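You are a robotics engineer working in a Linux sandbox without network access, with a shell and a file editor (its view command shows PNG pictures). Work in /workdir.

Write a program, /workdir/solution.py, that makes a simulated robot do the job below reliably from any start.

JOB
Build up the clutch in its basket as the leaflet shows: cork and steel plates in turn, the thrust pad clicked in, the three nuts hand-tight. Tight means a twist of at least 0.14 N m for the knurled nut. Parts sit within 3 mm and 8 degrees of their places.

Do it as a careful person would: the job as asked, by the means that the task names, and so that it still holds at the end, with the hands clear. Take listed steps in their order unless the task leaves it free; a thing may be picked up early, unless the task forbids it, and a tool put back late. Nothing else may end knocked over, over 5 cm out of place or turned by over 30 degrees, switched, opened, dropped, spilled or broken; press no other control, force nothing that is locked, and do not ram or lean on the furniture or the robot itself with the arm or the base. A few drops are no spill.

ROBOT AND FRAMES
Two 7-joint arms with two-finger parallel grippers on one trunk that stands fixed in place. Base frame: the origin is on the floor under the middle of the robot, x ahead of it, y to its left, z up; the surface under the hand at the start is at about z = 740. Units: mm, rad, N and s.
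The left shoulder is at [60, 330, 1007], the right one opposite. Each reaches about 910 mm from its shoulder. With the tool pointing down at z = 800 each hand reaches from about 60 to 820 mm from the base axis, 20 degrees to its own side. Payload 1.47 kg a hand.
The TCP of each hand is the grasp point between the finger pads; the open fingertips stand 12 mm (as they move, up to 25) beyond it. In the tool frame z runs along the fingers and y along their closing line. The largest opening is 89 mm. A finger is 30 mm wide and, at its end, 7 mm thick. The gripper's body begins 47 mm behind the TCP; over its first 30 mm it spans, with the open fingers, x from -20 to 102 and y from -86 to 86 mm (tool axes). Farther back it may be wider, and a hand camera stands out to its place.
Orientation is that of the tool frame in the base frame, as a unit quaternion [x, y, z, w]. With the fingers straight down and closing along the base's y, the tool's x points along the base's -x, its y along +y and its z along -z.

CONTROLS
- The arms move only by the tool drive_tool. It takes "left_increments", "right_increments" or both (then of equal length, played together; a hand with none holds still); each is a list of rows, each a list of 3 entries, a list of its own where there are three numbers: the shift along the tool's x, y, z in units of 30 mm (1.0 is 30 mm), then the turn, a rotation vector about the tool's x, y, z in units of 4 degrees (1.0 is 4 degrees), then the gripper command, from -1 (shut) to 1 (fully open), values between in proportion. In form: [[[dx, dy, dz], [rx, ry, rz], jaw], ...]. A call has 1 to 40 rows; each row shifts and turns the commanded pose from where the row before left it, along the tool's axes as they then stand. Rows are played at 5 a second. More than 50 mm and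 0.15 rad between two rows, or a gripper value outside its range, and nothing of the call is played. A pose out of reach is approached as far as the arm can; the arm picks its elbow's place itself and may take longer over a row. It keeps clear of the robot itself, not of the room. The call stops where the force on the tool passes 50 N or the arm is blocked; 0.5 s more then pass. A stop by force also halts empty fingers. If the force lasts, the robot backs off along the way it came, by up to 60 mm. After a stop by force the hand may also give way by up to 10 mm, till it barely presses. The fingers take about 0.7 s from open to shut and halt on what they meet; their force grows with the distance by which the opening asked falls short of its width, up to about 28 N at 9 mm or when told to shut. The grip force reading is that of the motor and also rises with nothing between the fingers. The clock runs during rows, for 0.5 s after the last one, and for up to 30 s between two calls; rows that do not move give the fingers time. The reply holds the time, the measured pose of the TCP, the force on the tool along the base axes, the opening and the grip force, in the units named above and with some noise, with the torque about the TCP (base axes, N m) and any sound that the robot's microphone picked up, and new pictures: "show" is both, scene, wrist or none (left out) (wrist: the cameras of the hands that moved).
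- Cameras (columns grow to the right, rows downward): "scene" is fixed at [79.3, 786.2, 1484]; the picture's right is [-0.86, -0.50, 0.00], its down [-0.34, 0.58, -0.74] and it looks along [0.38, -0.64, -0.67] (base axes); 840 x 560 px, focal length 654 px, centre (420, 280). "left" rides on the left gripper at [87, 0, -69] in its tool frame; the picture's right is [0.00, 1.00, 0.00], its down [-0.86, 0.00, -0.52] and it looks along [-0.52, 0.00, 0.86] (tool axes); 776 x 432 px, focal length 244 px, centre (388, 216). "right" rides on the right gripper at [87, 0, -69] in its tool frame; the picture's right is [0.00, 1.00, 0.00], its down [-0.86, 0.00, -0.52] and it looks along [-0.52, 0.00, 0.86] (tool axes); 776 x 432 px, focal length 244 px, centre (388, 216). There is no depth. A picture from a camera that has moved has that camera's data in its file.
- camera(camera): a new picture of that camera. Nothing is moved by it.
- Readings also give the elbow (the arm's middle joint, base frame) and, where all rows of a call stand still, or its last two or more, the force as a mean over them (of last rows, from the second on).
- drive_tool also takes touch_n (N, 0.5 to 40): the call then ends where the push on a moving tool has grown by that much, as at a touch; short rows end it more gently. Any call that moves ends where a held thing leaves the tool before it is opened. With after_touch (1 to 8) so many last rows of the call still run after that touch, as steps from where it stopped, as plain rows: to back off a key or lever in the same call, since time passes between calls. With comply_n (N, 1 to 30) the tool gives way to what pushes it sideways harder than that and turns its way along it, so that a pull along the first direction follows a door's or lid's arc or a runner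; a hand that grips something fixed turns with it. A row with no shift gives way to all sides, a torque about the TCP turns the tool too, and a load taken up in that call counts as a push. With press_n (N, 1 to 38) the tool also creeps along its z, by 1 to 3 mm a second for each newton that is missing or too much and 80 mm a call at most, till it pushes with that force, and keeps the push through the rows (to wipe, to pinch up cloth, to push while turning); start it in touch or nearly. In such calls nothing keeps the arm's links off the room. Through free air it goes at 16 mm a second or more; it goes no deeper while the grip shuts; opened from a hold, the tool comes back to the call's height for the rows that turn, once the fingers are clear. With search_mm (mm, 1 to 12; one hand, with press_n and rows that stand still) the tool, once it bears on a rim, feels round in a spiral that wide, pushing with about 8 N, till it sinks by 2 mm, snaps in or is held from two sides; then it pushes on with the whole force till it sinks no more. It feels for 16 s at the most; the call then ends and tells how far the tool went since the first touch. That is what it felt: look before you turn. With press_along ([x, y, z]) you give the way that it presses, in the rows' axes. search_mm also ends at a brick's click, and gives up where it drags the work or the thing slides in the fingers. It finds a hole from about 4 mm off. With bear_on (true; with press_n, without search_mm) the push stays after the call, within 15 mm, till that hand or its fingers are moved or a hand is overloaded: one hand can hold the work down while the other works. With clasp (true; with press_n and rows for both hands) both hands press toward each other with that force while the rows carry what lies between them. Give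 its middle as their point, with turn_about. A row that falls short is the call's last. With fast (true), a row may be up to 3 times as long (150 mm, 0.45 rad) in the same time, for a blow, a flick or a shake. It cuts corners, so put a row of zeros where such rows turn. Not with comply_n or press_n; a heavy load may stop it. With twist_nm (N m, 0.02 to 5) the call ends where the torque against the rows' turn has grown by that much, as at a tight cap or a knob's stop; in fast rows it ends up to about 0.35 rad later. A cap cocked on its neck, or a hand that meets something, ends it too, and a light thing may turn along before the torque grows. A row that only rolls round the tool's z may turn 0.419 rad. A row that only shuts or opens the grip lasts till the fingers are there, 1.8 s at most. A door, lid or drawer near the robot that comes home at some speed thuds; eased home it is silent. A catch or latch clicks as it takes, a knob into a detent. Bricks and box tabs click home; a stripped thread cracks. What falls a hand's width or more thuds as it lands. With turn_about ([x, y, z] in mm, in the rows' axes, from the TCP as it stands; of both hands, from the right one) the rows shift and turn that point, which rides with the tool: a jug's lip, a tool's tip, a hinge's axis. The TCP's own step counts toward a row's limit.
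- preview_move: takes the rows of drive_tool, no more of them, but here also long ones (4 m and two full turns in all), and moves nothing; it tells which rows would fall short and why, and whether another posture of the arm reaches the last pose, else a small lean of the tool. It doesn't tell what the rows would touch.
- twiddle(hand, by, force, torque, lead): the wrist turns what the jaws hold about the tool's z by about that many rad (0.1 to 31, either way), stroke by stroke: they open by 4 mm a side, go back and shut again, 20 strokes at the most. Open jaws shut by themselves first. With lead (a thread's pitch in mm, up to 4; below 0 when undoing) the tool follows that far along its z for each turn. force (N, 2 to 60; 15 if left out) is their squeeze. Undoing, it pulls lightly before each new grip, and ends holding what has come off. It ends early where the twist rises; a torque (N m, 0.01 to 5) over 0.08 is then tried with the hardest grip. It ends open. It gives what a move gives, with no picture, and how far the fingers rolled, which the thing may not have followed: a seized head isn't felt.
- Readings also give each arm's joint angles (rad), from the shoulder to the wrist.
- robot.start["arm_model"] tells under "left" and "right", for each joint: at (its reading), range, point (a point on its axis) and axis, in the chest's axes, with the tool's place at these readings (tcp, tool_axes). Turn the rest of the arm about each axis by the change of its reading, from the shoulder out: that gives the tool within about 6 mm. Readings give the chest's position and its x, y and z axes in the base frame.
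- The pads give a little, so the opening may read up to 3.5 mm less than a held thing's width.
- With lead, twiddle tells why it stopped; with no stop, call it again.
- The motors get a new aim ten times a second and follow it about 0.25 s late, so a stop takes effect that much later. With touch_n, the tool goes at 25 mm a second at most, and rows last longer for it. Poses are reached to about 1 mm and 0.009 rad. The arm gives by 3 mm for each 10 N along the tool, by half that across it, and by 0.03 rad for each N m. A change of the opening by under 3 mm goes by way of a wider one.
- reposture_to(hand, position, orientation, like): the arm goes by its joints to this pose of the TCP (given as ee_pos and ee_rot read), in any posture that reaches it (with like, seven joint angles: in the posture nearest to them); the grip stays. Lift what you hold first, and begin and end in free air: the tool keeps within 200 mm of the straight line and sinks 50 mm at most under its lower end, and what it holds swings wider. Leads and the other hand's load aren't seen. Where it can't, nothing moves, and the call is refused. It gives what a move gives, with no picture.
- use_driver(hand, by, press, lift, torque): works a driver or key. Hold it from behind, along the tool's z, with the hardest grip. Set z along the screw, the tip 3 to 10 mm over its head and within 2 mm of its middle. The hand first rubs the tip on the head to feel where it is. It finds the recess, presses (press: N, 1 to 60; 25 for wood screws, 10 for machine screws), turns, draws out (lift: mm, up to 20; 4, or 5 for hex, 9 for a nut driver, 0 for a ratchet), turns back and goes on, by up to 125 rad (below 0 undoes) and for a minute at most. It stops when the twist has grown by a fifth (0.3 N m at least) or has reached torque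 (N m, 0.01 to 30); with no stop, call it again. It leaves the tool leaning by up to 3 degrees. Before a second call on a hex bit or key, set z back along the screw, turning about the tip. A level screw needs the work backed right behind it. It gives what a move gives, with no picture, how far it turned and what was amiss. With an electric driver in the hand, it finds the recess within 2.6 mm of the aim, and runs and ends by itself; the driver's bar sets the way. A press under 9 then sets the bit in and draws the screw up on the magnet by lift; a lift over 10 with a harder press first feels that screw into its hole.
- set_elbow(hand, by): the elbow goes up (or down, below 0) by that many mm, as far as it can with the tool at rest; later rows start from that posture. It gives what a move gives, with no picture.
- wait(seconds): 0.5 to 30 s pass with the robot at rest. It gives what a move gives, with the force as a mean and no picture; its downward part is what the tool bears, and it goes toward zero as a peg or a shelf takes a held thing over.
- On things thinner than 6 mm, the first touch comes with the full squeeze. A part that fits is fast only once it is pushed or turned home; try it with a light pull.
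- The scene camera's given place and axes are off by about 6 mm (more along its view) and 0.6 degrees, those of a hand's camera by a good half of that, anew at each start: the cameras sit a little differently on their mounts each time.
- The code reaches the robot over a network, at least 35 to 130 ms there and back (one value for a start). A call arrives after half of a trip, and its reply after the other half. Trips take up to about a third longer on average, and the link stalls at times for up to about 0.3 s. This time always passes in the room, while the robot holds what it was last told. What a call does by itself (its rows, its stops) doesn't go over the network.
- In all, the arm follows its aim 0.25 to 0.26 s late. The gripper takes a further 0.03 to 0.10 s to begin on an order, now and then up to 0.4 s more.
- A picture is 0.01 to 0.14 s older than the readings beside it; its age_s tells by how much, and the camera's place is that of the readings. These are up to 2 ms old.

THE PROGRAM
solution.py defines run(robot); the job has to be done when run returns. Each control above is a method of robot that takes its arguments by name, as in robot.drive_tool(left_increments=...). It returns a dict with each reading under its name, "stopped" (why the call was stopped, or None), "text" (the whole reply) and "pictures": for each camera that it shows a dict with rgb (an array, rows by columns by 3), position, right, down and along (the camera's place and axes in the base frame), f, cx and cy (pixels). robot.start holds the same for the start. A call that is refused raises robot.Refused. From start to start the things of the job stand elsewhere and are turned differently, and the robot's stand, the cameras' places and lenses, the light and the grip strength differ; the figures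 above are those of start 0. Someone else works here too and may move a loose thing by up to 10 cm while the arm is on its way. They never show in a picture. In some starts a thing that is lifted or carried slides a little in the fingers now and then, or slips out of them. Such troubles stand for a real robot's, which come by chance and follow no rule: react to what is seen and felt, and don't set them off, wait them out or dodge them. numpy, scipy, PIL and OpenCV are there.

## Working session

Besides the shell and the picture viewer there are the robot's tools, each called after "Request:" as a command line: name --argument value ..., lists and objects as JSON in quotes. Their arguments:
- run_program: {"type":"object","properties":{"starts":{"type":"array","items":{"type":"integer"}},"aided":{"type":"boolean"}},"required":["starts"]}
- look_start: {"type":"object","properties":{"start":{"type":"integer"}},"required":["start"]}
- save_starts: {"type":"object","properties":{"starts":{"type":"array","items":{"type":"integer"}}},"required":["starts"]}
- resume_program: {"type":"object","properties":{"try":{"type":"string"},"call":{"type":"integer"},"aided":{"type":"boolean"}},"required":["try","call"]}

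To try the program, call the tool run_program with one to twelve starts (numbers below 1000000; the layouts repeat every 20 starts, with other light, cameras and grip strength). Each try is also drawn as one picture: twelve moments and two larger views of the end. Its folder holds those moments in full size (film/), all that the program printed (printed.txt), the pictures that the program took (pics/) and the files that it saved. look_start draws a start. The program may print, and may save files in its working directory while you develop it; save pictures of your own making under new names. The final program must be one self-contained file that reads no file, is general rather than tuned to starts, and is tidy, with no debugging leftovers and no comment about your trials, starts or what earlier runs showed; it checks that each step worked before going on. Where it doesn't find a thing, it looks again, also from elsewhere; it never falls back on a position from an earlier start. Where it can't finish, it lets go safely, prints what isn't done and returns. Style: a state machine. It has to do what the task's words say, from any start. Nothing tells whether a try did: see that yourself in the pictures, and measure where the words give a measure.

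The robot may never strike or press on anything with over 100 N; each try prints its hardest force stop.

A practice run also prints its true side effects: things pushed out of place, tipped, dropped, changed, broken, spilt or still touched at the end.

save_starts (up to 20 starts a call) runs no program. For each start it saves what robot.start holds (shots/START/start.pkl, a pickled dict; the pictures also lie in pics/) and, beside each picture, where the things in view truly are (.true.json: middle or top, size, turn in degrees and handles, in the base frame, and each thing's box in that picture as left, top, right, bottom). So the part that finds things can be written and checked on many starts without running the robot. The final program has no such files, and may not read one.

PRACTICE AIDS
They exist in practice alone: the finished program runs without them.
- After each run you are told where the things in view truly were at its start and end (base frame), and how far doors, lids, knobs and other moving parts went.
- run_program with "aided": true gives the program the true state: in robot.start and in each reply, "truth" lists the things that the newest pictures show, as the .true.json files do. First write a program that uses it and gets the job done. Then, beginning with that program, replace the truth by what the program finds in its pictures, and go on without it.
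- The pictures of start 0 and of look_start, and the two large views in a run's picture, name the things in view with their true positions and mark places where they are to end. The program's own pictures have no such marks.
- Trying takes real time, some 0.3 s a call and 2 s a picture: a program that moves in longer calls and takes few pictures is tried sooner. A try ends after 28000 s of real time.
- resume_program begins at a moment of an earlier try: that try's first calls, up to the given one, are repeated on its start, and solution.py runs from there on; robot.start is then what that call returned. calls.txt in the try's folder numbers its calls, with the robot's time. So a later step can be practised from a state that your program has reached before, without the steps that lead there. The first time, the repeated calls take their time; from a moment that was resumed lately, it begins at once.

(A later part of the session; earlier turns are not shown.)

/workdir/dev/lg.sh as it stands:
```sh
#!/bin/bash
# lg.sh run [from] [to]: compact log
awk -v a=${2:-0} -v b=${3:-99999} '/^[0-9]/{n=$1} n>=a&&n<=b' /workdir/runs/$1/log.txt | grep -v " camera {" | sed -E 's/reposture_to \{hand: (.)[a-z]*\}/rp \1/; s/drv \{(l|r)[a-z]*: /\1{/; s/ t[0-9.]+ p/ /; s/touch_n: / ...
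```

Request:
run_program --starts '[20,21,22,24,25,27,28,30,31,35,36,39]' --aided true

```text
start 20: the program ran to its end; ended at 973 s after 681 calls; force stops 0; side effects: none; picture: runs/021_start20/film.png
truly, at the start (base frame, mm): clutch basket middle [550.0, 70.0, 784.0], turned -90.0 degrees; thrust washer middle [608.0, 170.0, 762.0], turned -90.0 degrees; clutch hub middle [398.0, 70.0, 781.0], turned -70.0 degrees; cork plate middle [415.0, 260.0, 761.0], turned -60.0 degrees; steel plate middle [415.0, -120.0, 761.0], turned -78.0 degrees; cork plate middle [565.0, 260.0, 761.0], turned -63.0 degrees; steel plate middle [565.0, -120.0, 761.0], turned -107.0 degrees; cork plate middle [415.0, 400.0, 761.0], turned -57.0 degrees; steel plate middle [565.0, -260.0, 761.0], turned -40.0 degrees; cork plate middle [565.0, 400.0, 761.0], turned -61.0 degrees; pressure plate middle [352.0, -258.0, 761.0], turned 90.0 degrees; clutch spring middle [319.0, 208.0, 750.0], turned 61.0 degrees; clutch spring middle [302.0, 162.0, 750.0], turned 92.0 degrees; clutch spring middle [684.0, 306.0, 750.0], turned -84.0 degrees; thrust pad middle [562.0, -18.0, 759.0], turned -122.0 degrees; knurled nut middle [668.0, -25.0, 745.0], turned 133.0 degrees
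truly, at the end (base frame, mm): clutch basket middle [551.0, 70.0, 784.0], turned -90.0 degrees; clutch hub middle [551.0, 69.0, 819.0], turned -90.0 degrees; cork plate middle [552.0, 69.0, 808.0], turned 150.0 degrees; cork plate middle [551.0, 70.0, 803.0], turned 150.0 degrees; pressure plate middle [551.0, 69.0, 818.0], turned 150.0 degrees; clutch spring middle [684.0, 306.0, 750.0], turned -84.0 degrees; thrust pad middle [551.0, 69.0, 828.0], turned 70.0 degrees; knurled nut middle [668.0, -25.0, 745.0], turned 133.0 degrees; knurled nut middle [317.0, -17.0, 745.0], turned 165.0 degrees; knurled nut middle [305.0, -61.0, 745.0], turned -134.0 degrees
Trouble: the thrust pad does not click in
Trouble: the thrust pad does not click in
Trouble: the thrust pad does not click in
Trouble: the thrust pad does not click in
Trouble: the thrust pad does not click in
Trouble: the thrust pad does not click in
Trouble: the thrust pad does not click in
Trouble: the thrust pad does not click in
Trouble: the thrust pad does not click in
Not fitted: thrust pad, spring, spring, spring, nut, nut, nut

start 21: the program ran to its end; ended at 546 s after 453 calls; force stops 0; side effects: none; picture: runs/021_start21/film.png
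truly, at the start (base frame, mm): clutch basket middle [450.0, 120.0, 784.0], turned -90.0 degrees; thrust washer middle [508.0, 220.0, 762.0], turned -90.0 degrees; clutch hub middle [245.0, 158.0, 781.0], turned -26.0 degrees; cork plate middle [315.0, 310.0, 761.0], turned -60.0 degrees; steel plate middle [315.0, -70.0, 761.0], turned -78.0 degrees; cork plate middle [465.0, 310.0, 761.0], turned -63.0 degrees; steel plate middle [465.0, -70.0, 761.0], turned -107.0 degrees; cork plate middle [315.0, 450.0, 761.0], turned -57.0 degrees; steel plate middle [465.0, -210.0, 761.0], turned -40.0 degrees; cork plate middle [465.0, 450.0, 761.0], turned -61.0 degrees; pressure plate middle [247.0, -271.0, 758.0], turned 69.0 degrees; clutch spring middle [205.0, 70.0, 750.0], turned 149.0 degrees; clutch spring middle [205.0, 422.0, 750.0], turned 179.0 degrees; clutch spring middle [347.0, 64.0, 762.0], turned 53.0 degrees; thrust pad middle [574.0, 15.0, 747.0], turned -129.0 degrees; knurled nut middle [204.0, -28.0, 745.0], turned 141.0 degrees
truly, at the end (base frame, mm): clutch basket middle [450.0, 120.0, 784.0], turned -90.0 degrees; thrust washer middle [450.0, 121.0, 788.0], turned 152.0 degrees; clutch hub middle [248.0, 153.0, 781.0], turned -30.0 degrees; cork plate middle [315.0, 310.0, 761.0], turned -60.0 degrees; steel plate middle [315.0, -70.0, 761.0], turned -78.0 degrees; cork plate middle [465.0, 310.0, 761.0], turned -63.0 degrees; steel plate middle [465.0, -70.0, 761.0], turned -107.0 degrees; cork plate middle [315.0, 450.0, 761.0], turned -57.0 degrees; steel plate middle [465.0, -210.0, 761.0], turned -40.0 degrees; cork plate middle [465.0, 450.0, 761.0], turned -61.0 degrees; pressure plate middle [247.0, -271.0, 758.0], turned 69.0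 degrees; clutch spring middle [205.0, 70.0, 750.0], turned 149.0 degrees; clutch spring middle [205.0, 422.0, 750.0], turned 179.0 degrees; clutch spring middle [347.0, 64.0, 762.0], turned 53.0 degrees; thrust pad middle [574.0, 15.0, 747.0], turned -129.0 degrees; knurled nut middle [204.0, -28.0, 745.0], turned 141.0 degrees
Not fitted: hub, cork plate, steel plate, cork plate, steel plate, cork plate, steel plate, cork plate, pressure plate, thrust pad, spring, spring, spring, nut, nut, nut

start 22: the program ran to its end; ended at 1634 s after 864 calls; force stops 0; side effects: none; picture: runs/021_start22/film.png
truly, at the start (base frame, mm): clutch basket middle [550.0, 170.0, 784.0], turned -90.0 degrees; thrust washer middle [608.0, 270.0, 762.0], turned -90.0 degrees; clutch hub middle [355.0, 159.0, 781.0], turned 13.0 degrees; cork plate middle [415.0, 360.0, 761.0], turned -60.0 degrees; steel plate middle [415.0, -20.0, 761.0], turned -78.0 degrees; cork plate middle [565.0, 360.0, 761.0], turned -63.0 degrees; steel plate middle [565.0, -20.0, 761.0], turned -107.0 degrees; cork plate middle [415.0, 500.0, 761.0], turned -57.0 degrees; steel plate middle [565.0, -160.0, 761.0], turned -40.0 degrees; cork plate middle [565.0, 500.0, 761.0], turned -61.0 degrees; pressure plate middle [415.0, -202.0, 764.0], turned 0.0 degrees; clutch spring middle [309.0, 5.0, 750.0], turned 136.0 degrees; clutch spring middle [439.0, 132.0, 762.0], turned -32.0 degrees; clutch spring middle [310.0, 46.0, 747.0], turned -89.0 degrees; thrust pad middle [656.0, 248.0, 747.0], turned 60.0 degrees; knurled nut middle [312.0, -129.0, 745.0], turned 44.0 degrees
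truly, at the end (base frame, mm): clutch basket middle [550.0, 170.0, 784.0], turned -90.0 degrees; clutch hub middle [550.0, 170.0, 819.0], turned 30.0 degrees; cork plate middle [550.0, 170.0, 794.0], turned -150.0 degrees; cork plate middle [550.0, 170.0, 803.0], turned -90.0 degrees; cork plate middle [550.0, 170.0, 799.0], turned 150.0 degrees; cork plate middle [550.0, 170.0, 807.0], turned 150.0 degrees; pressure plate middle [550.0, 170.0, 818.0], turned 150.0 degrees; clutch spring middle [532.0, 160.0, 827.0], turned 155.0 degrees; clutch spring middle [568.0, 160.0, 827.0], turned -153.0 degrees; clutch spring middle [550.0, 190.0, 827.0], turned -139.0 degrees; thrust pad middle [550.0, 170.0, 827.0], turned 130.0 degrees; knurled nut middle [532.0, 159.0, 842.0], turned 17.0 degrees; knurled nut middle [550.0, 191.0, 842.0], turned 103.0 degrees; knurled nut middle [568.0, 160.0, 842.0], turned -78.0 degrees; clutch parts board middle [490.0, 170.0, 750.0], turned -90.0 degrees
The clutch is built up.

start 24: the program ran to its end; ended at 7160 s after 1700 calls; force stops 0; side effects: none; picture: runs/021_start24/film.png
truly, at the start (base frame, mm): clutch basket middle [550.0, 170.0, 784.0], turned -90.0 degrees; thrust washer middle [608.0, 270.0, 762.0], turned -90.0 degrees; clutch hub middle [398.0, 170.0, 781.0], turned -70.0 degrees; cork plate middle [415.0, 360.0, 761.0], turned -60.0 degrees; steel plate middle [415.0, -20.0, 761.0], turned -78.0 degrees; cork plate middle [565.0, 360.0, 761.0], turned -63.0 degrees; steel plate middle [565.0, -20.0, 761.0], turned -107.0 degrees; cork plate middle [415.0, 500.0, 761.0], turned -57.0 degrees; steel plate middle [565.0, -160.0, 761.0], turned -40.0 degrees; cork plate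 middle [565.0, 500.0, 761.0], turned -61.0 degrees; pressure plate middle [423.0, -200.0, 764.0], turned -3.0 degrees; clutch spring middle [308.0, 36.0, 750.0], turned 15.0 degrees; clutch spring middle [313.0, 409.0, 750.0], turned -25.0 degrees; clutch spring middle [308.0, 143.0, 750.0], turned -163.0 degrees; thrust pad middle [654.0, 22.0, 747.0], turned 17.0 degrees; knurled nut middle [663.0, 100.0, 745.0], turned -103.0 degrees
truly, at the end (base frame, mm): clutch basket middle [552.0, 171.0, 784.0], turned -92.0 degrees; clutch hub middle [551.0, 171.0, 819.0], turned -93.0 degrees; cork plate middle [552.0, 171.0, 794.0], turned -152.0 degrees; cork plate middle [551.0, 171.0, 803.0], turned 148.0 degrees; cork plate middle [551.0, 171.0, 799.0], turned 148.0 degrees; cork plate middle [552.0, 171.0, 807.0], turned 148.0 degrees; pressure plate middle [551.0, 171.0, 818.0], turned -94.0 degrees; clutch spring middle [533.0, 161.0, 827.0], turned -88.0 degrees; clutch spring middle [569.0, 160.0, 827.0], turned -64.0 degrees; clutch spring middle [552.0, 192.0, 827.0], turned -168.0 degrees; thrust pad middle [551.0, 171.0, 827.0], turned -137.0 degrees; knurled nut middle [569.0, 160.0, 842.0], turned 79.0 degrees; knurled nut middle [533.0, 162.0, 842.0], turned 132.0 degrees; knurled nut middle [553.0, 192.0, 842.0], turned -80.0 degrees; clutch parts board middle [490.0, 170.0, 750.0], turned -90.0 degrees
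Trouble: the clutch does not stand as it should
Trouble: the clutch does not stand as it should
Trouble: the clutch does not stand as it should
Trouble: the clutch does not stand as it should
Trouble: the clutch does not stand as it should
Trouble: the clutch does not stand as it should
Trouble: the clutch does not stand as it should
Trouble: the clutch does not stand as it should
Trouble: the clutch does not stand as it should
Trouble: the clutch does not stand as it should
Trouble: the clutch does not stand as it should
Trouble: the clutch does not stand as it should
Trouble: the clutch does not stand as it should
Trouble: the clutch does not stand as it should
Trouble: the clutch does not stand as it should
Trouble: the clutch does not stand as it should
Trouble: the spring offers no grip within reach
Trouble: the spring is not where it was seen
Trouble: the nut does not come tight
Trouble: the nut does not come tight
Trouble: the nut does not come tight
Trouble: the nut does not come tight
Trouble: the nut does not come tight
Trouble: the nut does not come tight
Trouble: the nut does not come tight
Trouble: the nut does not come tight
Trouble: the nut does not come tight
Not fitted: nut

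start 25: the program ran to its end; ended at 1420 s after 1159 calls; force stops 0; side effects: none; picture: runs/021_start25/film.png
truly, at the start (base frame, mm): clutch basket middle [550.0, 70.0, 784.0], turned -90.0 degrees; thrust washer middle [608.0, 170.0, 762.0], turned -90.0 degrees; clutch hub middle [398.0, 70.0, 781.0], turned -70.0 degrees; cork plate middle [415.0, 260.0, 761.0], turned -60.0 degrees; steel plate middle [415.0, -120.0, 761.0], turned -78.0 degrees; cork plate middle [565.0, 260.0, 761.0], turned -63.0 degrees; steel plate middle [565.0, -120.0, 761.0], turned -107.0 degrees; cork plate middle [415.0, 400.0, 761.0], turned -57.0 degrees; steel plate middle [565.0, -260.0, 761.0], turned -40.0 degrees; cork plate middle [565.0, 400.0, 761.0], turned -61.0 degrees; pressure plate middle [415.0, -260.0, 769.0], turned -75.0 degrees; clutch spring middle [305.0, 187.0, 750.0], turned 117.0 degrees; clutch spring middle [576.0, -27.0, 762.0], turned 156.0 degrees; clutch spring middle [307.0, 304.0, 750.0], turned -134.0 degrees; thrust pad middle [641.0, 17.0, 759.0], turned -83.0 degrees; knurled nut middle [393.0, -37.0, 757.0], turned 72.0 degrees
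truly, at the end (base frame, mm): clutch basket middle [550.0, 70.0, 784.0], turned -90.0 degrees; cork plate middle [550.0, 70.0, 794.0], turned 151.0 degrees; steel plate middle [386.0, 68.0, 753.0], turned -62.0 degrees; cork plate middle [550.0, 70.0, 803.0], turned 150.0 degrees; cork plate middle [550.0, 70.0, 799.0], turned 150.0 degrees; cork plate middle [565.0, 400.0, 761.0], turned -61.0 degrees; pressure plate middle [415.0, -260.0, 769.0], turned -75.0 degrees; clutch spring middle [305.0, 187.0, 750.0], turned 117.0 degrees; clutch spring middle [576.0, -27.0, 762.0], turned 156.0 degrees; clutch spring middle [307.0, 304.0, 750.0], turned -134.0 degrees; knurled nut middle [393.0, -37.0, 757.0], turned 72.0 degrees; knurled nut middle [320.0, -72.0, 745.0], turned 103.0 degrees; knurled nut middle [526.0, -27.0, 757.0], turned 76.0 degrees
Trouble: the steel plate did not stay in the fingers
Trouble: there is no place to put the steel plate down
Trouble: there is no place to put the steel plate down
Trouble: there is no place to put the steel plate down
Trouble: there is no place to put the steel plate down
Trouble: the steel plate is not where it was seen
Trouble: the steel plate did not stay in the fingers
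Trouble: the steel plate did not stay in the fingers
Trouble: the steel plate did not stay in the fingers
Trouble: the steel plate did not stay in the fingers
Trouble: the steel plate did not stay in the fingers
Trouble: the steel plate did not stay in the fingers
Trouble: the steel plate did not stay in the fingers
Trouble: the steel plate did not stay in the fingers
Trouble: the steel plate did not stay in the fingers
Trouble: the steel plate did not stay in the fingers
Not fitted: steel plate, cork plate, pressure plate, thrust pad, spring, spring, spring, nut, nut, nut

start 27: the program ran to its end; ended at 1117 s after 849 calls; force stops 0; side effects: none; picture: runs/021_start27/film.png
truly, at the start (base frame, mm): clutch basket middle [500.0, 70.0, 784.0], turned -90.0 degrees; thrust washer middle [558.0, 170.0, 762.0], turned -90.0 degrees; clutch hub middle [327.0, 44.0, 781.0], turned 169.0 degrees; cork plate middle [365.0, 260.0, 761.0], turned -60.0 degrees; steel plate middle [365.0, -120.0, 761.0], turned -78.0 degrees; cork plate middle [515.0, 260.0, 761.0], turned -63.0 degrees; steel plate middle [515.0, -120.0, 761.0], turned -107.0 degrees; cork plate middle [365.0, 400.0, 761.0], turned -57.0 degrees; steel plate middle [515.0, -260.0, 761.0], turned -40.0 degrees; cork plate middle [515.0, 400.0, 761.0], turned -61.0 degrees; pressure plate middle [370.0, -279.0, 763.0], turned 96.0 degrees; clutch spring middle [489.0, 162.0, 762.0], turned -152.0 degrees; clutch spring middle [603.0, 12.0, 750.0], turned 22.0 degrees; clutch spring middle [445.0, 157.0, 762.0], turned 171.0 degrees; thrust pad middle [632.0, -127.0, 751.0], turned -170.0 degrees; knurled nut middle [265.0, -74.0, 750.0], turned -82.0 degrees
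truly, at the end (base frame, mm): clutch basket middle [501.0, 70.0, 784.0], turned -90.0 degrees; clutch hub middle [501.0, 69.0, 819.0], turned 150.0 degrees; cork plate middle [501.0, 69.0, 808.0], turned -150.0 degrees; pressure plate middle [501.0, 70.0, 818.0], turned -90.0 degrees; clutch spring middle [490.0, 162.0, 762.0], turned -152.0 degrees; clutch spring middle [603.0, 12.0, 750.0], turned 22.0 degrees; clutch spring middle [446.0, 157.0, 762.0], turned 171.0 degrees; thrust pad middle [501.0, 70.0, 828.0], turned 124.0 degrees; knurled nut middle [265.0, -74.0, 750.0], turned -82.0 degrees; knurled nut middle [268.0, -211.0, 745.0], turned -88.0 degrees; knurled nut middle [275.0, -42.0, 745.0], turned -14.0 degrees; clutch parts board middle [441.0, 70.0, 750.0], turned -90.0 degrees
Trouble: the thrust pad leaves the fingers no room
Trouble: the thrust pad does not click in
Trouble: the thrust pad does not click in
Trouble: the thrust pad does not click in
Trouble: the thrust pad does not click in
Trouble: the thrust pad does not click in
Trouble: the thrust pad does not click in
Trouble: the thrust pad does not click in
Trouble: the thrust pad does not click in
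Not fitted: thrust pad, spring, spring, spring, nut, nut, nut

start 28: the program ran to its end; ended at 1303 s after 985 calls; force stops 0; side effects: none; picture: runs/021_start28/film.png
truly, at the start (base frame, mm): clutch basket middle [617.0, 41.0, 784.0], turned 105.0 degrees; thrust washer middle [658.0, 170.0, 762.0], turned -90.0 degrees; clutch hub middle [395.0, 31.0, 781.0], turned -108.0 degrees; cork plate middle [465.0, 260.0, 761.0], turned -60.0 degrees; steel plate middle [465.0, -120.0, 761.0], turned -78.0 degrees; cork plate middle [615.0, 260.0, 761.0], turned -63.0 degrees; steel plate middle [615.0, -120.0, 761.0], turned -107.0 degrees; cork plate middle [465.0, 400.0, 761.0], turned -57.0 degrees; steel plate middle [615.0, -260.0, 761.0], turned -40.0 degrees; cork plate middle [615.0, 400.0, 761.0], turned -61.0 degrees; pressure plate middle [461.0, -285.0, 763.0], turned 17.0 degrees; clutch spring middle [416.0, 132.0, 762.0], turned 136.0 degrees; clutch spring middle [508.0, 47.0, 762.0], turned -70.0 degrees; clutch spring middle [366.0, 331.0, 750.0], turned -178.0 degrees; thrust pad middle [720.0, -234.0, 747.0], turned -167.0 degrees; knurled nut middle [704.0, -77.0, 751.0], turned -80.0 degrees
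truly, at the end (base frame, mm): clutch basket middle [617.0, 41.0, 784.0], turned 105.0 degrees; clutch hub middle [617.0, 41.0, 819.0], turned -133.0 degrees; cork plate middle [465.0, 260.0, 761.0], turned -60.0 degrees; steel plate middle [595.0, 15.0, 817.0], turned -124.0 degrees; cork plate middle [615.0, 260.0, 761.0], turned -63.0 degrees; steel plate middle [613.0, 37.0, 817.0], turned 112.0 degrees; cork plate middle [617.0, 41.0, 794.0], turned -134.0 degrees; steel plate middle [613.0, -157.0, 753.0], turned -175.0 degrees; cork plate middle [615.0, 400.0, 761.0], turned -61.0 degrees; pressure plate middle [461.0, -285.0, 763.0], turned 17.0 degrees; clutch spring middle [416.0, 132.0, 762.0], turned 136.0 degrees; clutch spring middle [366.0, 331.0, 750.0], turned -178.0 degrees; thrust pad middle [720.0, -234.0, 747.0], turned -167.0 degrees; knurled nut middle [704.0, -77.0, 751.0], turned -80.0 degrees; knurled nut middle [370.0, -94.0, 745.0], turned 27.0 degrees; knurled nut middle [366.0, -57.0, 745.0], turned -79.0 degrees
Trouble: the thrust washer is not where it was seen
Trouble: the steel plate has slipped out of the fingers
Trouble: the left arm was stopped on its way
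Trouble: the steel plate did not stay in the fingers
Trouble: the steel plate did not stay in the fingers
Trouble: the steel plate did not stay in the fingers
Trouble: the right arm was stopped on its way
Trouble: the steel plate offers no grip within reach
Trouble: the steel plate offers no grip within reach
Trouble: the steel plate stays 18 mm over its seat
Not fitted: steel plate, cork plate, steel plate, cork plate, steel plate, cork plate, pressure plate, thrust pad, spring, spring, spring, nut, nut, nut

start 30: the program ran to its end; ended at 1799 s after 943 calls; force stops 0; side effects: none; picture: runs/021_start30/film.png
truly, at the start (base frame, mm): clutch basket middle [650.0, 170.0, 784.0], turned -90.0 degrees; thrust washer middle [708.0, 270.0, 762.0], turned -90.0 degrees; clutch hub middle [512.0, 181.0, 781.0], turned -166.0 degrees; cork plate middle [515.0, 360.0, 761.0], turned -60.0 degrees; steel plate middle [515.0, -20.0, 761.0], turned -78.0 degrees; cork plate middle [665.0, 360.0, 761.0], turned -63.0 degrees; steel plate middle [665.0, -20.0, 761.0], turned -107.0 degrees; cork plate middle [515.0, 500.0, 761.0], turned -57.0 degrees; steel plate middle [665.0, -160.0, 761.0], turned -40.0 degrees; cork plate middle [665.0, 500.0, 761.0], turned -61.0 degrees; pressure plate middle [521.0, -227.0, 761.0], turned 175.0 degrees; clutch spring middle [405.0, 280.0, 750.0], turned -144.0 degrees; clutch spring middle [638.0, 84.0, 762.0], turned -94.0 degrees; clutch spring middle [412.0, 404.0, 750.0], turned -130.0 degrees; thrust pad middle [761.0, -106.0, 747.0], turned 54.0 degrees; knurled nut middle [405.0, 159.0, 745.0], turned 144.0 degrees
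truly, at the end (base frame, mm): clutch basket middle [650.0, 170.0, 784.0], turned -90.0 degrees; clutch hub middle [650.0, 170.0, 819.0], turned 29.0 degrees; cork plate middle [650.0, 170.0, 794.0], turned 150.0 degrees; cork plate middle [650.0, 171.0, 803.0], turned -90.0 degrees; cork plate middle [649.0, 170.0, 799.0], turned -90.0 degrees; cork plate middle [650.0, 170.0, 807.0], turned 150.0 degrees; pressure plate middle [650.0, 171.0, 818.0], turned 29.0 degrees; clutch spring middle [668.0, 160.0, 827.0], turned -155.0 degrees; clutch spring middle [632.0, 160.0, 827.0], turned -114.0 degrees; clutch spring middle [650.0, 191.0, 827.0], turned -133.0 degrees; thrust pad middle [650.0, 171.0, 827.0], turned 175.0 degrees; knurled nut middle [668.0, 159.0, 842.0], turned 128.0 degrees; knurled nut middle [631.0, 160.0, 842.0], turned -127.0 degrees; knurled nut middle [650.0, 191.0, 842.0], turned 120.0 degrees
The clutch is built up.

start 31: the program ran to its end; ended at 1957 s after 1006 calls; force stops 0; side effects: none; picture: runs/021_start31/film.png
truly, at the start (base frame, mm): clutch basket middle [450.0, 120.0, 784.0], turned -90.0 degrees; thrust washer middle [508.0, 220.0, 762.0], turned -90.0 degrees; clutch hub middle [253.0, 116.0, 781.0], turned -93.0 degrees; cork plate middle [315.0, 310.0, 761.0], turned -60.0 degrees; steel plate middle [315.0, -70.0, 761.0], turned -78.0 degrees; cork plate middle [465.0, 310.0, 761.0], turned -63.0 degrees; steel plate middle [465.0, -70.0, 761.0], turned -107.0 degrees; cork plate middle [315.0, 450.0, 761.0], turned -57.0 degrees; steel plate middle [465.0, -210.0, 761.0], turned -40.0 degrees; cork plate middle [465.0, 450.0, 761.0], turned -61.0 degrees; pressure plate middle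 [271.0, -297.0, 757.0], turned -122.0 degrees; clutch spring middle [308.0, 41.0, 762.0], turned 37.0 degrees; clutch spring middle [575.0, 171.0, 747.0], turned 85.0 degrees; clutch spring middle [359.0, 89.0, 762.0], turned 12.0 degrees; thrust pad middle [579.0, -117.0, 747.0], turned 179.0 degrees; knurled nut middle [344.0, 174.0, 757.0], turned 151.0 degrees
truly, at the end (base frame, mm): clutch basket middle [450.0, 120.0, 784.0], turned -90.0 degrees; clutch hub middle [450.0, 120.0, 819.0], turned -89.0 degrees; cork plate middle [450.0, 120.0, 807.0], turned 150.0 degrees; pressure plate middle [450.0, 120.0, 818.0], turned -89.0 degrees; clutch spring middle [449.0, 141.0, 827.0], turned 36.0 degrees; clutch spring middle [468.0, 110.0, 827.0], turned 89.0 degrees; clutch spring middle [432.0, 109.0, 827.0], turned 61.0 degrees; thrust pad middle [450.0, 120.0, 827.0], turned -152.0 degrees; knurled nut middle [468.0, 110.0, 842.0], turned 176.0 degrees; knurled nut middle [450.0, 141.0, 842.0], turned -99.0 degrees; knurled nut middle [432.0, 109.0, 842.0], turned -132.0 degrees; clutch parts board middle [390.0, 120.0, 750.0], turned -90.0 degrees
The clutch is built up.

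start 35: the program ran to its end; ended at 1715 s after 930 calls; force stops 0; side effects: none; picture: runs/021_start35/film.png
truly, at the start (base frame, mm): clutch basket middle [458.0, 75.0, 784.0], turned -90.0 degrees; thrust washer middle [516.0, 175.0, 762.0], turned -90.0 degrees; clutch hub middle [306.0, 75.0, 781.0], turned -70.0 degrees; cork plate middle [323.0, 265.0, 761.0], turned -60.0 degrees; steel plate middle [323.0, -115.0, 761.0], turned -78.0 degrees; cork plate middle [473.0, 265.0, 761.0], turned -63.0 degrees; steel plate middle [473.0, -115.0, 761.0], turned -107.0 degrees; cork plate middle [324.0, 405.0, 761.0], turned -57.0 degrees; steel plate middle [473.0, -255.0, 761.0], turned -40.0 degrees; cork plate middle [474.0, 405.0, 761.0], turned -61.0 degrees; pressure plate middle [261.0, -333.0, 757.0], turned 138.0 degrees; clutch spring middle [207.0, 288.0, 750.0], turned -165.0 degrees; clutch spring middle [198.0, 8.0, 750.0], turned 111.0 degrees; clutch spring middle [223.0, -3.0, 747.0], turned -110.0 degrees; thrust pad middle [428.0, 158.0, 759.0], turned -2.0 degrees; knurled nut middle [270.0, -17.0, 757.0], turned -90.0 degrees
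truly, at the end (base frame, mm): clutch basket middle [458.0, 75.0, 784.0], turned -90.0 degrees; clutch hub middle [458.0, 75.0, 819.0], turned -90.0 degrees; cork plate middle [458.0, 75.0, 807.0], turned 150.0 degrees; pressure plate middle [457.0, 75.0, 818.0], turned 150.0 degrees; clutch spring middle [457.0, 95.0, 827.0], turned 30.0 degrees; clutch spring middle [439.0, 64.0, 827.0], turned 67.0 degrees; clutch spring middle [476.0, 65.0, 827.0], turned 174.0 degrees; thrust pad middle [457.0, 75.0, 827.0], turned -2.0 degrees; knurled nut middle [458.0, 96.0, 842.0], turned -53.0 degrees; knurled nut middle [476.0, 64.0, 842.0], turned -69.0 degrees; knurled nut middle [440.0, 64.0, 842.0], turned -133.0 degrees; clutch parts board middle [398.0, 75.0, 750.0], turned -90.0 degrees
The clutch is built up.

start 36: the program ran to its end; ended at 1916 s after 1574 calls; force stops 0; side effects: none; picture: runs/021_start36/film.png
truly, at the start (base frame, mm): clutch basket middle [450.0, 170.0, 784.0], turned -90.0 degrees; thrust washer middle [508.0, 270.0, 762.0], turned -90.0 degrees; clutch hub middle [298.0, 170.0, 781.0], turned -70.0 degrees; cork plate middle [315.0, 360.0, 761.0], turned -60.0 degrees; steel plate middle [315.0, -20.0, 761.0], turned -78.0 degrees; cork plate middle [465.0, 360.0, 761.0], turned -63.0 degrees; steel plate middle [465.0, -20.0, 761.0], turned -107.0 degrees; cork plate middle [315.0, 500.0, 761.0], turned -57.0 degrees; steel plate middle [465.0, -160.0, 761.0], turned -40.0 degrees; cork plate middle [465.0, 500.0, 761.0], turned -61.0 degrees; pressure plate middle [246.0, -214.0, 758.0], turned 67.0 degrees; clutch spring middle [205.0, 143.0, 750.0], turned 180.0 degrees; clutch spring middle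 [574.0, 403.0, 750.0], turned -117.0 degrees; clutch spring middle [216.0, 340.0, 750.0], turned 30.0 degrees; thrust pad middle [526.0, 76.0, 759.0], turned 9.0 degrees; knurled nut middle [220.0, -115.0, 745.0], turned -116.0 degrees
truly, at the end (base frame, mm): clutch basket middle [450.0, 170.0, 784.0], turned -90.0 degrees; clutch hub middle [450.0, 170.0, 819.0], turned -89.0 degrees; cork plate middle [450.0, 170.0, 794.0], turned -29.0 degrees; steel plate middle [314.0, -1.0, 753.0], turned -48.0 degrees; cork plate middle [450.0, 170.0, 803.0], turned 150.0 degrees; cork plate middle [450.0, 170.0, 799.0], turned -30.0 degrees; cork plate middle [465.0, 500.0, 761.0], turned -61.0 degrees; pressure plate middle [246.0, -214.0, 758.0], turned 67.0 degrees; clutch spring middle [205.0, 143.0, 750.0], turned 180.0 degrees; clutch spring middle [574.0, 403.0, 750.0], turned -117.0 degrees; clutch spring middle [216.0, 340.0, 750.0], turned 30.0 degrees; thrust pad middle [526.0, 76.0, 759.0], turned 9.0 degrees; knurled nut middle [220.0, -115.0, 745.0], turned -116.0 degrees; knurled nut middle [238.0, 65.0, 757.0], turned 9.0 degrees; knurled nut middle [202.0, 11.0, 745.0], turned -45.0 degrees; clutch parts board middle [390.0, 170.0, 750.0], turned -90.0 degrees
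Trouble: the thrust washer did not stay in the fingers
Trouble: the thrust washer has slipped out of the fingers
Trouble: the steel plate has slipped out of the fingers
Trouble: the steel plate did not stay in the fingers
Trouble: the steel plate did not stay in the fingers
Trouble: the steel plate did not stay in the fingers
Trouble: the steel plate did not stay in the fingers
Trouble: the left arm was stopped while rising
Trouble: the steel plate did not stay in the fingers
Trouble: the steel plate did not stay in the fingers
Trouble: the steel plate did not stay in the fingers
Trouble: the steel plate did not stay in the fingers
Trouble: the steel plate did not stay in the fingers
Trouble: the steel plate did not stay in the fingers
Trouble: the steel plate did not stay in the fingers
Trouble: the steel plate did not stay in the fingers
Trouble: the steel plate did not stay in the fingers
Trouble: the steel plate did not stay in the fingers
Trouble: the steel plate did not stay in the fingers
Trouble: the steel plate did not stay in the fingers
Not fitted: steel plate, cork plate, pressure plate, thrust pad, spring, spring, spring, nut, nut, nut

start 39: the program ran to its end; ended at 5975 s after 1380 calls; force stops 0; side effects: none; picture: runs/021_start39/film.png
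truly, at the start (base frame, mm): clutch basket middle [500.0, 70.0, 784.0], turned -90.0 degrees; thrust washer middle [558.0, 170.0, 762.0], turned -90.0 degrees; clutch hub middle [348.0, 70.0, 781.0], turned -70.0 degrees; cork plate middle [365.0, 260.0, 761.0], turned -60.0 degrees; steel plate middle [365.0, -120.0, 761.0], turned -78.0 degrees; cork plate middle [515.0, 260.0, 761.0], turned -63.0 degrees; steel plate middle [515.0, -120.0, 761.0], turned -107.0 degrees; cork plate middle [365.0, 400.0, 761.0], turned -57.0 degrees; steel plate middle [515.0, -260.0, 761.0], turned -40.0 degrees; cork plate middle [515.0, 400.0, 761.0], turned -61.0 degrees; pressure plate middle [359.0, -359.0, 756.0], turned -120.0 degrees; clutch spring middle [377.0, 160.0, 762.0], turned -112.0 degrees; clutch spring middle [248.0, 50.0, 750.0], turned 179.0 degrees; clutch spring middle [590.0, 113.0, 762.0], turned 14.0 degrees; thrust pad middle [461.0, -19.0, 759.0], turned 140.0 degrees; knurled nut middle [272.0, -29.0, 745.0], turned -54.0 degrees
truly, at the end (base frame, mm): clutch basket middle [501.0, 69.0, 784.0], turned -92.0 degrees; clutch hub middle [501.0, 70.0, 819.0], turned -91.0 degrees; cork plate middle [501.0, 70.0, 799.0], turned 148.0 degrees; cork plate middle [502.0, 69.0, 807.0], turned 148.0 degrees; cork plate middle [501.0, 70.0, 794.0], turned 148.0 degrees; cork plate middle [501.0, 69.0, 803.0], turned 148.0 degrees; pressure plate middle [501.0, 69.0, 818.0], turned -91.0 degrees; clutch spring middle [484.0, 60.0, 827.0], turned -86.0 degrees; clutch spring middle [501.0, 90.0, 827.0], turned -93.0 degrees; clutch spring middle [519.0, 59.0, 827.0], turned -40.0 degrees; thrust pad middle [501.0, 69.0, 827.0], turned -101.0 degrees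; knurled nut middle [502.0, 91.0, 842.0], turned -16.0 degrees; knurled nut middle [482.0, 60.0, 842.0], turned 65.0 degrees; knurled nut middle [610.0, -124.0, 745.0], turned -146.0 degrees; clutch parts board middle [440.0, 70.0, 750.0], turned -90.0 degrees
Trouble: the pressure plate has slipped out of the fingers
Trouble: the nut does not come tight
Trouble: the nut does not come tight
Trouble: the nut does not come tight
Trouble: the nut does not come tight
Trouble: the nut does not come tight
Trouble: the nut does not come tight
Trouble: the nut does not come tight
Trouble: the nut does not come tight
Trouble: the nut does not come tight
Not fitted: nut, nut
```

```bash
cd /workdir/dev; for s in 20 27 22 30; do echo "--- $s"; awk '/== lower step 10/{f=1} f{print; n++} n>17{exit}' <(W=330 ./lg.sh 021_start$s) | sed -E 's/stopped in row [0-9]+ \(left hand\)://; s/the left tool went since the first touch//' | cut -c1-230; done
```

```text
--- 20
# == lower step 10 
525 l{1} [550.8,79.6,897.2] [-94.8,0.0,0.0] f[-0.2,0.0,-0.2] w15.9
526 l{7,T3.0} [550.7,79.9,865.0] [-94.8,0.0,0.0] f[0.3,-0.1,-0.5] w15.9
527 l{1} [550.7,79.9,865.4] [-94.8,0.0,0.0] f[-0.3,0.1,-0.8] w15.9
# == click_in step 10 
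528 l{2,press_n: 25,,search_mm: 3} [552.4,79.6,851.1] [-95.7,-1.4,-0.7] f[-0.7,0.5,0.9] w15.9 | : [0.5, 0.4, -8.0] |  it sank and bears again, or is held from two sides; the commanded pose is now the measured one
529 rp l [552.4,79.5,851.3] [-95.7,-1.5,-0.4] f[0.0,0.0,0.9] w15.9 | heard: snap
530 l{3} [552.3,80.3,850.8] [-95.6,-1.3,-0.6] f[-1.5,2.8,1.1] w22.4 | heard: pop
531 l{2} [552.4,80.2,856.5] [-95.6,-1.3,-0.6] f[-0.2,2.7,-1.5] w22.9
532 l{3} [552.0,78.6,888.8] [-95.7,-1.6,-0.5] f[0.6,0.2,-0.3] w22.9
# == press_pad step 10 
533 l{1} [552.0,78.7,888.6] [-95.7,-1.6,-0.5] f[0.7,0.9,0.6] w0.0
# grasp-pic
535 l{1} [550.3,71.1,888.7] [-95.6,0.0,0.2] f[-0.2,-0.2,-0.9] w0.0
536 l{1} [550.0,69.2,888.6] [-95.7,-0.1,-0.1] f[0.0,-0.4,0.7] w0.0
537 l{1} [549.8,70.4,888.4] [-95.7,-0.1,-0.1] f[0.6,0.5,-0.3] w0.0
538 l{7,T3.0} [550.4,70.1,859.5] [-95.7,0.0,0.0] f[0.5,0.2,0.4] w0.0 | heard: snap |  TOUCH
539 l{15,press_n: 34,} [550.9,69.7,859.1] [-95.6,-0.1,0.4] f[-14.0,7.0,34.1] w0.0
--- 27
# == lower step 10 
701 l{1} [491.1,64.5,896.8] [-150.0,0.0,0.1] f[0.6,-0.4,-0.3] w15.9
702 l{7,T3.0} [491.9,64.5,864.7] [-150.0,0.0,0.1] f[-0.3,0.0,-0.6] w15.9
703 l{1} [491.9,64.4,865.1] [-150.0,0.0,0.1] f[-0.2,-0.6,-0.3] w15.9
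704 l{1} [491.0,64.5,865.4] [-150.0,0.0,0.1] f[0.4,0.1,0.3] w15.9
705 l{1} [491.3,64.5,863.4] [-150.0,0.0,0.1] f[-0.2,-0.1,0.1] w15.9
# == click_in step 10 
706 l{2,press_n: 25,,search_mm: 3} [491.0,64.7,851.4] [-149.7,0.8,0.0] f[0.0,0.1,1.5] w15.9 | : [-1.1, 0.3, -6.2] |  it sank and bears again, or is held from two sides; the commanded pose is now the measured one
707 rp l [491.0,64.6,851.5] [-149.8,0.9,0.0] f[0.1,0.8,0.8] w15.9
708 l{3} [491.0,64.6,851.5] [-149.8,0.9,0.0] f[-0.4,-0.5,0.6] w22.5
709 l{2} [490.6,65.2,857.0] [-149.7,0.8,0.0] f[-0.7,-0.5,0.7] w22.5
710 l{3} [490.9,64.6,888.7] [-149.8,0.9,0.1] f[-0.8,-0.5,-0.6] w22.5
# == press_pad step 10 
711 l{1} [490.9,64.4,888.9] [-149.8,0.9,0.1] f[-0.3,-0.7,-0.6] w0.0
# grasp-pic
713 l{1} [500.2,69.7,887.9] [-149.9,0.1,0.0] f[0.5,-0.5,1.0] w0.0
714 l{1} [499.3,69.4,889.3] [-149.9,0.1,0.1] f[0.5,-0.3,-0.9] w0.0
715 l{1} [499.4,69.5,889.1] [-149.9,0.1,0.1] f[-1.0,0.3,-0.5] w0.0
--- 22
# == lower step 10 
550 l{1} [551.6,179.5,898.7] [84.9,-0.1,0.1] f[0.0,0.1,0.7] w16.2
551 l{7,T3.0} [551.5,180.2,866.5] [84.9,-0.1,0.1] f[0.3,0.2,-0.4] w16.2
552 l{1} [551.6,180.2,866.8] [84.9,-0.1,0.1] f[0.2,-0.4,-0.3] w16.2
553 l{1} [551.2,180.1,865.0] [84.9,-0.1,0.1] f[-0.4,0.7,0.1] w16.2
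# == click_in step 10 
554 l{2,press_n: 25,,search_mm: 3} [551.7,180.3,851.0] [84.7,2.0,0.6] f[-0.5,0.1,0.2] w16.2 | : [1.0, 0.0, -3.6] | heard: snap |  it sank and bears again, or is held from two sides; the commanded pose is now the measured one
555 rp l [551.8,180.3,851.0] [84.7,2.0,0.6] f[-0.4,-0.2,-0.2] w16.2
556 l{3} [551.7,180.5,850.8] [84.7,1.9,0.6] f[-0.5,1.5,0.3] w22.4
557 l{2} [551.9,180.3,856.1] [84.8,1.9,0.6] f[-0.7,1.4,-1.4] w23.1
558 l{3} [552.4,180.4,890.6] [84.7,2.1,0.5] f[-0.5,-0.1,-0.4] w23.1
# == inspect step 10 
559 l{1} [552.0,180.4,890.1] [84.7,2.1,0.5] f[0.0,0.2,0.8] w88.5
560 rp l [561.8,204.9,887.5] [71.9,0.1,0.1] f[0.8,-0.1,0.9] w88.5
562 rp l [539.6,135.4,887.9] [-108.0,0.1,0.2] f[-0.2,-0.4,0.2] w88.5
# follow True [550.8, 170.0, 752.3] yaw 30.0 tilt 0.0 [550.9, 169.5, 789.3] yaw 29.2 tilt 0.2
# == choose step 11 
# == examine step 11 
--- 30
# == lower step 10 
614 l{1} [641.4,165.2,897.0] [-149.6,-0.2,-0.1] f[-0.5,-0.7,0.1] w15.5
615 l{7,T3.0} [641.6,166.7,865.4] [-149.6,-0.1,0.1] f[0.7,-0.2,0.4] w15.5
616 l{1} [641.5,166.7,865.4] [-149.6,-0.2,-0.1] f[-0.6,-0.3,-0.4] w15.5
617 l{1} [641.2,164.1,864.6] [-149.6,-0.2,-0.1] f[-0.2,-0.2,-0.2] w15.5
618 l{1} [641.3,164.4,864.7] [-149.6,-0.2,-0.1] f[0.0,-0.2,-0.4] w15.5
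619 l{1} [641.9,166.1,863.5] [-149.6,-0.1,0.1] f[0.4,-0.8,-0.2] w15.5
620 l{1} [641.9,165.8,864.6] [-149.6,-0.2,-0.1] f[-0.2,0.1,-0.3] w15.5
# == click_in step 10 
621 l{2,press_n: 25,,search_mm: 3} [642.2,165.6,851.6] [-149.6,1.1,0.3] f[0.2,0.4,0.3] w15.5 | : [0.7, -0.2, -2.1] | heard: snap |  it sank and bears again, or is held from two sides; the commanded pose is now the measured one
622 rp l [642.2,165.6,851.6] [-149.6,1.1,0.3] f[0.0,0.1,0.9] w15.5
623 l{3} [642.2,165.6,851.6] [-149.6,1.1,0.3] f[0.2,0.2,0.5] w22.6
624 l{2} [642.3,165.6,858.3] [-149.6,1.1,0.4] f[0.0,0.1,-0.2] w22.6
625 l{3} [641.2,165.6,888.7] [-149.6,1.1,0.4] f[1.4,0.3,0.5] w22.6
# == inspect step 10 
626 l{1} [641.2,165.6,888.8] [-149.6,1.1,0.4] f[0.5,0.5,-0.8] w88.3
627 rp l [640.0,134.7,888.1] [-105.3,0.2,-0.3] f[0.1,-0.3,0.2] w88.3
629 rp l [658.8,204.4,887.9] [74.8,0.1,0.1] f[0.7,-0.3,0.1] w88.3
```

```bash
cd /workdir/dev; W=200 ./lg.sh 021_start21 | grep -E "^#|TOUCH|\|" | awk '/step 1 /{f=1} f' | grep -v "grasp-pic\|== approach\|== examine" | head -36 | cut -c1-160
```

```text
# == choose step 1 
# measure_large hub [244.8, 157.5, 751.7] yaw 93.8 tilt 0.0 0.76
# == grasp step 1 cost 23.0 ready False grounded False
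# == set_down step 1 
# == put step 1 
140 l{7,T2} [245.9,153.1,783.2] [90.1,-12.1,0.2] f[-0.6,-1.2,-1.1] w68.0 | stopped in row 7 (left hand): TOUCH
# measure_large hub [245.9, 155.9, 751.6] yaw 87.1 tilt 0.0 0.86
# == grasp step 1 cost 23.0 ready False grounded False
# == grasp step 1 cost 23.0 ready False grounded False
# == set_down step 1 
# == put step 1 
177 l{7,T2} [247.8,158.0,780.8] [45.1,11.9,0.5] f[0.4,-0.8,-2.0] w68.0 | stopped in row 7 (left hand): TOUCH
# measure_large hub [245.2, 155.6, 751.4] yaw 105.0 tilt 0.0 0.81
# == grasp step 1 cost 23.0 ready False grounded False
# == set_down step 1 
# == put step 1 
207 l{7,T2} [247.0,151.6,779.8] [90.1,-12.3,0.2] f[-0.3,0.3,-1.3] w68.2 | stopped in row 7 (left hand): TOUCH
# measure_large hub [246.8, 154.9, 751.3] yaw 90.3 tilt 0.0 0.82
# == grasp step 1 cost 23.0 ready False grounded False
# == set_down step 1 
# == put step 1 
234 l{7,T2} [247.7,152.2,781.1] [90.3,-12.0,0.1] f[0.3,0.2,-1.9] w68.3 | stopped in row 7 (left hand): TOUCH
# measure_large hub [247.5, 155.1, 751.5] yaw 90.2 tilt 0.0 0.85
# == grasp step 1 cost 23.0 ready False grounded False
# == set_down step 1 
# == put step 1 
264 l{7,T2} [247.2,152.2,781.4] [90.3,-12.0,-0.2] f[0.1,-0.1,-2.4] w68.1 | stopped in row 7 (left hand): TOUCH
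# measure_large hub [246.9, 155.8, 751.5] yaw 90.3 tilt 0.0 0.84
# == grasp step 1 cost 23.0 ready False grounded False
# == set_down step 1 
# == put step 1 
293 l{7,T2} [247.4,151.3,780.1] [89.9,-12.0,0.2] f[-1.1,0.4,-2.9] w67.7 | stopped in row 7 (left hand): TOUCH
# measure_large hub [247.3, 155.0, 751.5] yaw 90.1 tilt 0.0 0.83
# == grasp step 1 cost 23.0 ready False grounded False
# == grasp step 1 cost 23.0 ready False grounded False
# == set_down step 1 
```

```bash
cd /workdir/runs; for d in 021_*; do f=$(ls $d/v*.pkl | head -1); echo $d $(stat -c %y $f | cut -c12-19) $(stat -c %y $d/log.txt | cut -c12-19) $(tail -3 $d/calls.txt | head -1 | cut -c1-40); done; ls 021_start20 | grep -v "^v0\|^st0"; head -3 021_start20/calls.txt | cut -c1-200; du -sh /workdir/runs; df -h /workdir | tail -1
```

```text
021_start20 15:55:14 16:20:04 679 965.9 s drive_tool
021_start21 15:55:14 16:07:23 427 541.8 s drive_tool
021_start22 15:56:10 16:44:19 860 1628.1 s reposture_to
021_start24 15:56:12 21:15:10 1698 7157.1 s drive_tool
021_start25 15:55:14 16:29:26 1157 1415.8 s drive_tool
021_start27 15:55:38 16:23:31 847 1114.1 s drive_tool
021_start28 15:56:10 16:26:14 983 1297.7 s drive_tool
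021_start30 15:55:39 16:48:47 939 1796.6 s reposture_to
021_start31 15:55:14 16:57:05 997 1951.0 s reposture_to
021_start35 15:56:09 16:44:12 927 1709.4 s reposture_to
021_start36 15:55:41 16:38:01 1571 1907.0 s drive_tool
021_start39 15:55:40 20:06:07 1378 5972.0 s drive_tool
calls.txt
film
film.png
log.txt
pics
printed.txt
solution.py
1 0.1 s camera
2 2.5 s reposture_to
3 4.7 s reposture_to
6.6G	/workdir/runs
/dev/vda        252G  8.1G   74G  10% /
```

```bash
cd /workdir/dev; for s in 20 27; do echo "--- $s"; awk '/== press_pad step 10/{f++} f>=1{print; n++} n>34{exit}' <(W=330 ./lg.sh 021_start$s) | grep -E "press_n|TOUCH|heard|!!" | sed -E 's/stopped in row [0-9]+ \(left hand\)://; s/the left tool went since the first touch//' | cut -c1-200; done; grep -h "heard" ../runs/021_start*/log.txt | sed -E 's/.*(heard: [a-z, ]*).*/\1/' | sort | uniq -c; for s in 24 31 35 39; do W=330 ./lg.sh 021_start$s | grep -A4 "== click_in" | grep -E "search|heard" | cut -c1-170; done
```

```text
--- 20
538 l{7,T3.0} [550.4,70.1,859.5] [-95.7,0.0,0.0] f[0.5,0.2,0.4] w0.0 | heard: snap |  TOUCH
539 l{15,press_n: 34,} [550.9,69.7,859.1] [-95.6,-0.1,0.4] f[-14.0,7.0,34.1] w0.0
# !! Trouble: the thrust pad does not click in
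556 l{7,T3.0} [550.4,70.1,859.5] [32.0,0.0,0.1] f[-0.4,0.4,0.3] w0.1 |  TOUCH
557 l{15,press_n: 34,} [551.7,69.5,859.1] [32.0,-0.1,-0.1] f[-13.1,8.9,35.1] w0.1
# !! Trouble: the thrust pad does not click in
--- 27
716 l{7,T3.0} [499.0,70.6,859.8] [-149.9,0.1,0.0] f[-0.3,0.2,1.1] w0.0 | heard: snap |  TOUCH
717 l{15,press_n: 34,} [500.2,70.0,859.2] [-149.9,0.2,0.3] f[-12.0,7.4,32.5] w0.0
# !! Trouble: the thrust pad does not click in
734 l{7,T3.0} [499.3,68.6,859.5] [29.5,0.2,0.1] f[-0.4,0.6,0.3] w0.0 |  TOUCH
735 l{15,press_n: 34,} [499.9,67.7,859.1] [29.5,-0.1,-0.1] f[-13.3,9.0,35.1] w0.0
# !! Trouble: the thrust pad does not click in
      1 heard: pop
      1 heard: snap
      8 heard: snap 
876 l{2,press_n: 25,,search_mm: 3} [543.3,165.7,851.2] [-150.6,2.0,-0.3] f[-1.7,0.6,2.2] w16.0 | the left tool went since the first touch: [0.0, -0.3, -9.0] | stopped in 
568 l{2,press_n: 25,,search_mm: 3} [442.5,115.3,852.6] [-150.3,0.6,-0.2] f[0.2,0.8,-0.3] w16.1 | the left tool went since the first touch: [0.5, -0.4, -1.2] | stopped in 
547 l{2,press_n: 25,,search_mm: 3} [458.5,84.9,851.5] [-89.7,-0.3,-0.5] f[0.3,0.8,0.4] w16.2 | the left tool went since the first touch: [0.2, 0.3, -1.1] | heard: snap | 
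651 l{2,press_n: 25,,search_mm: 3} [509.1,63.9,851.4] [148.5,-0.7,-0.5] f[-0.6,-0.3,2.3] w15.9 | the left tool went since the first touch: [0.1, -0.5, -1.6] | heard: snap
```

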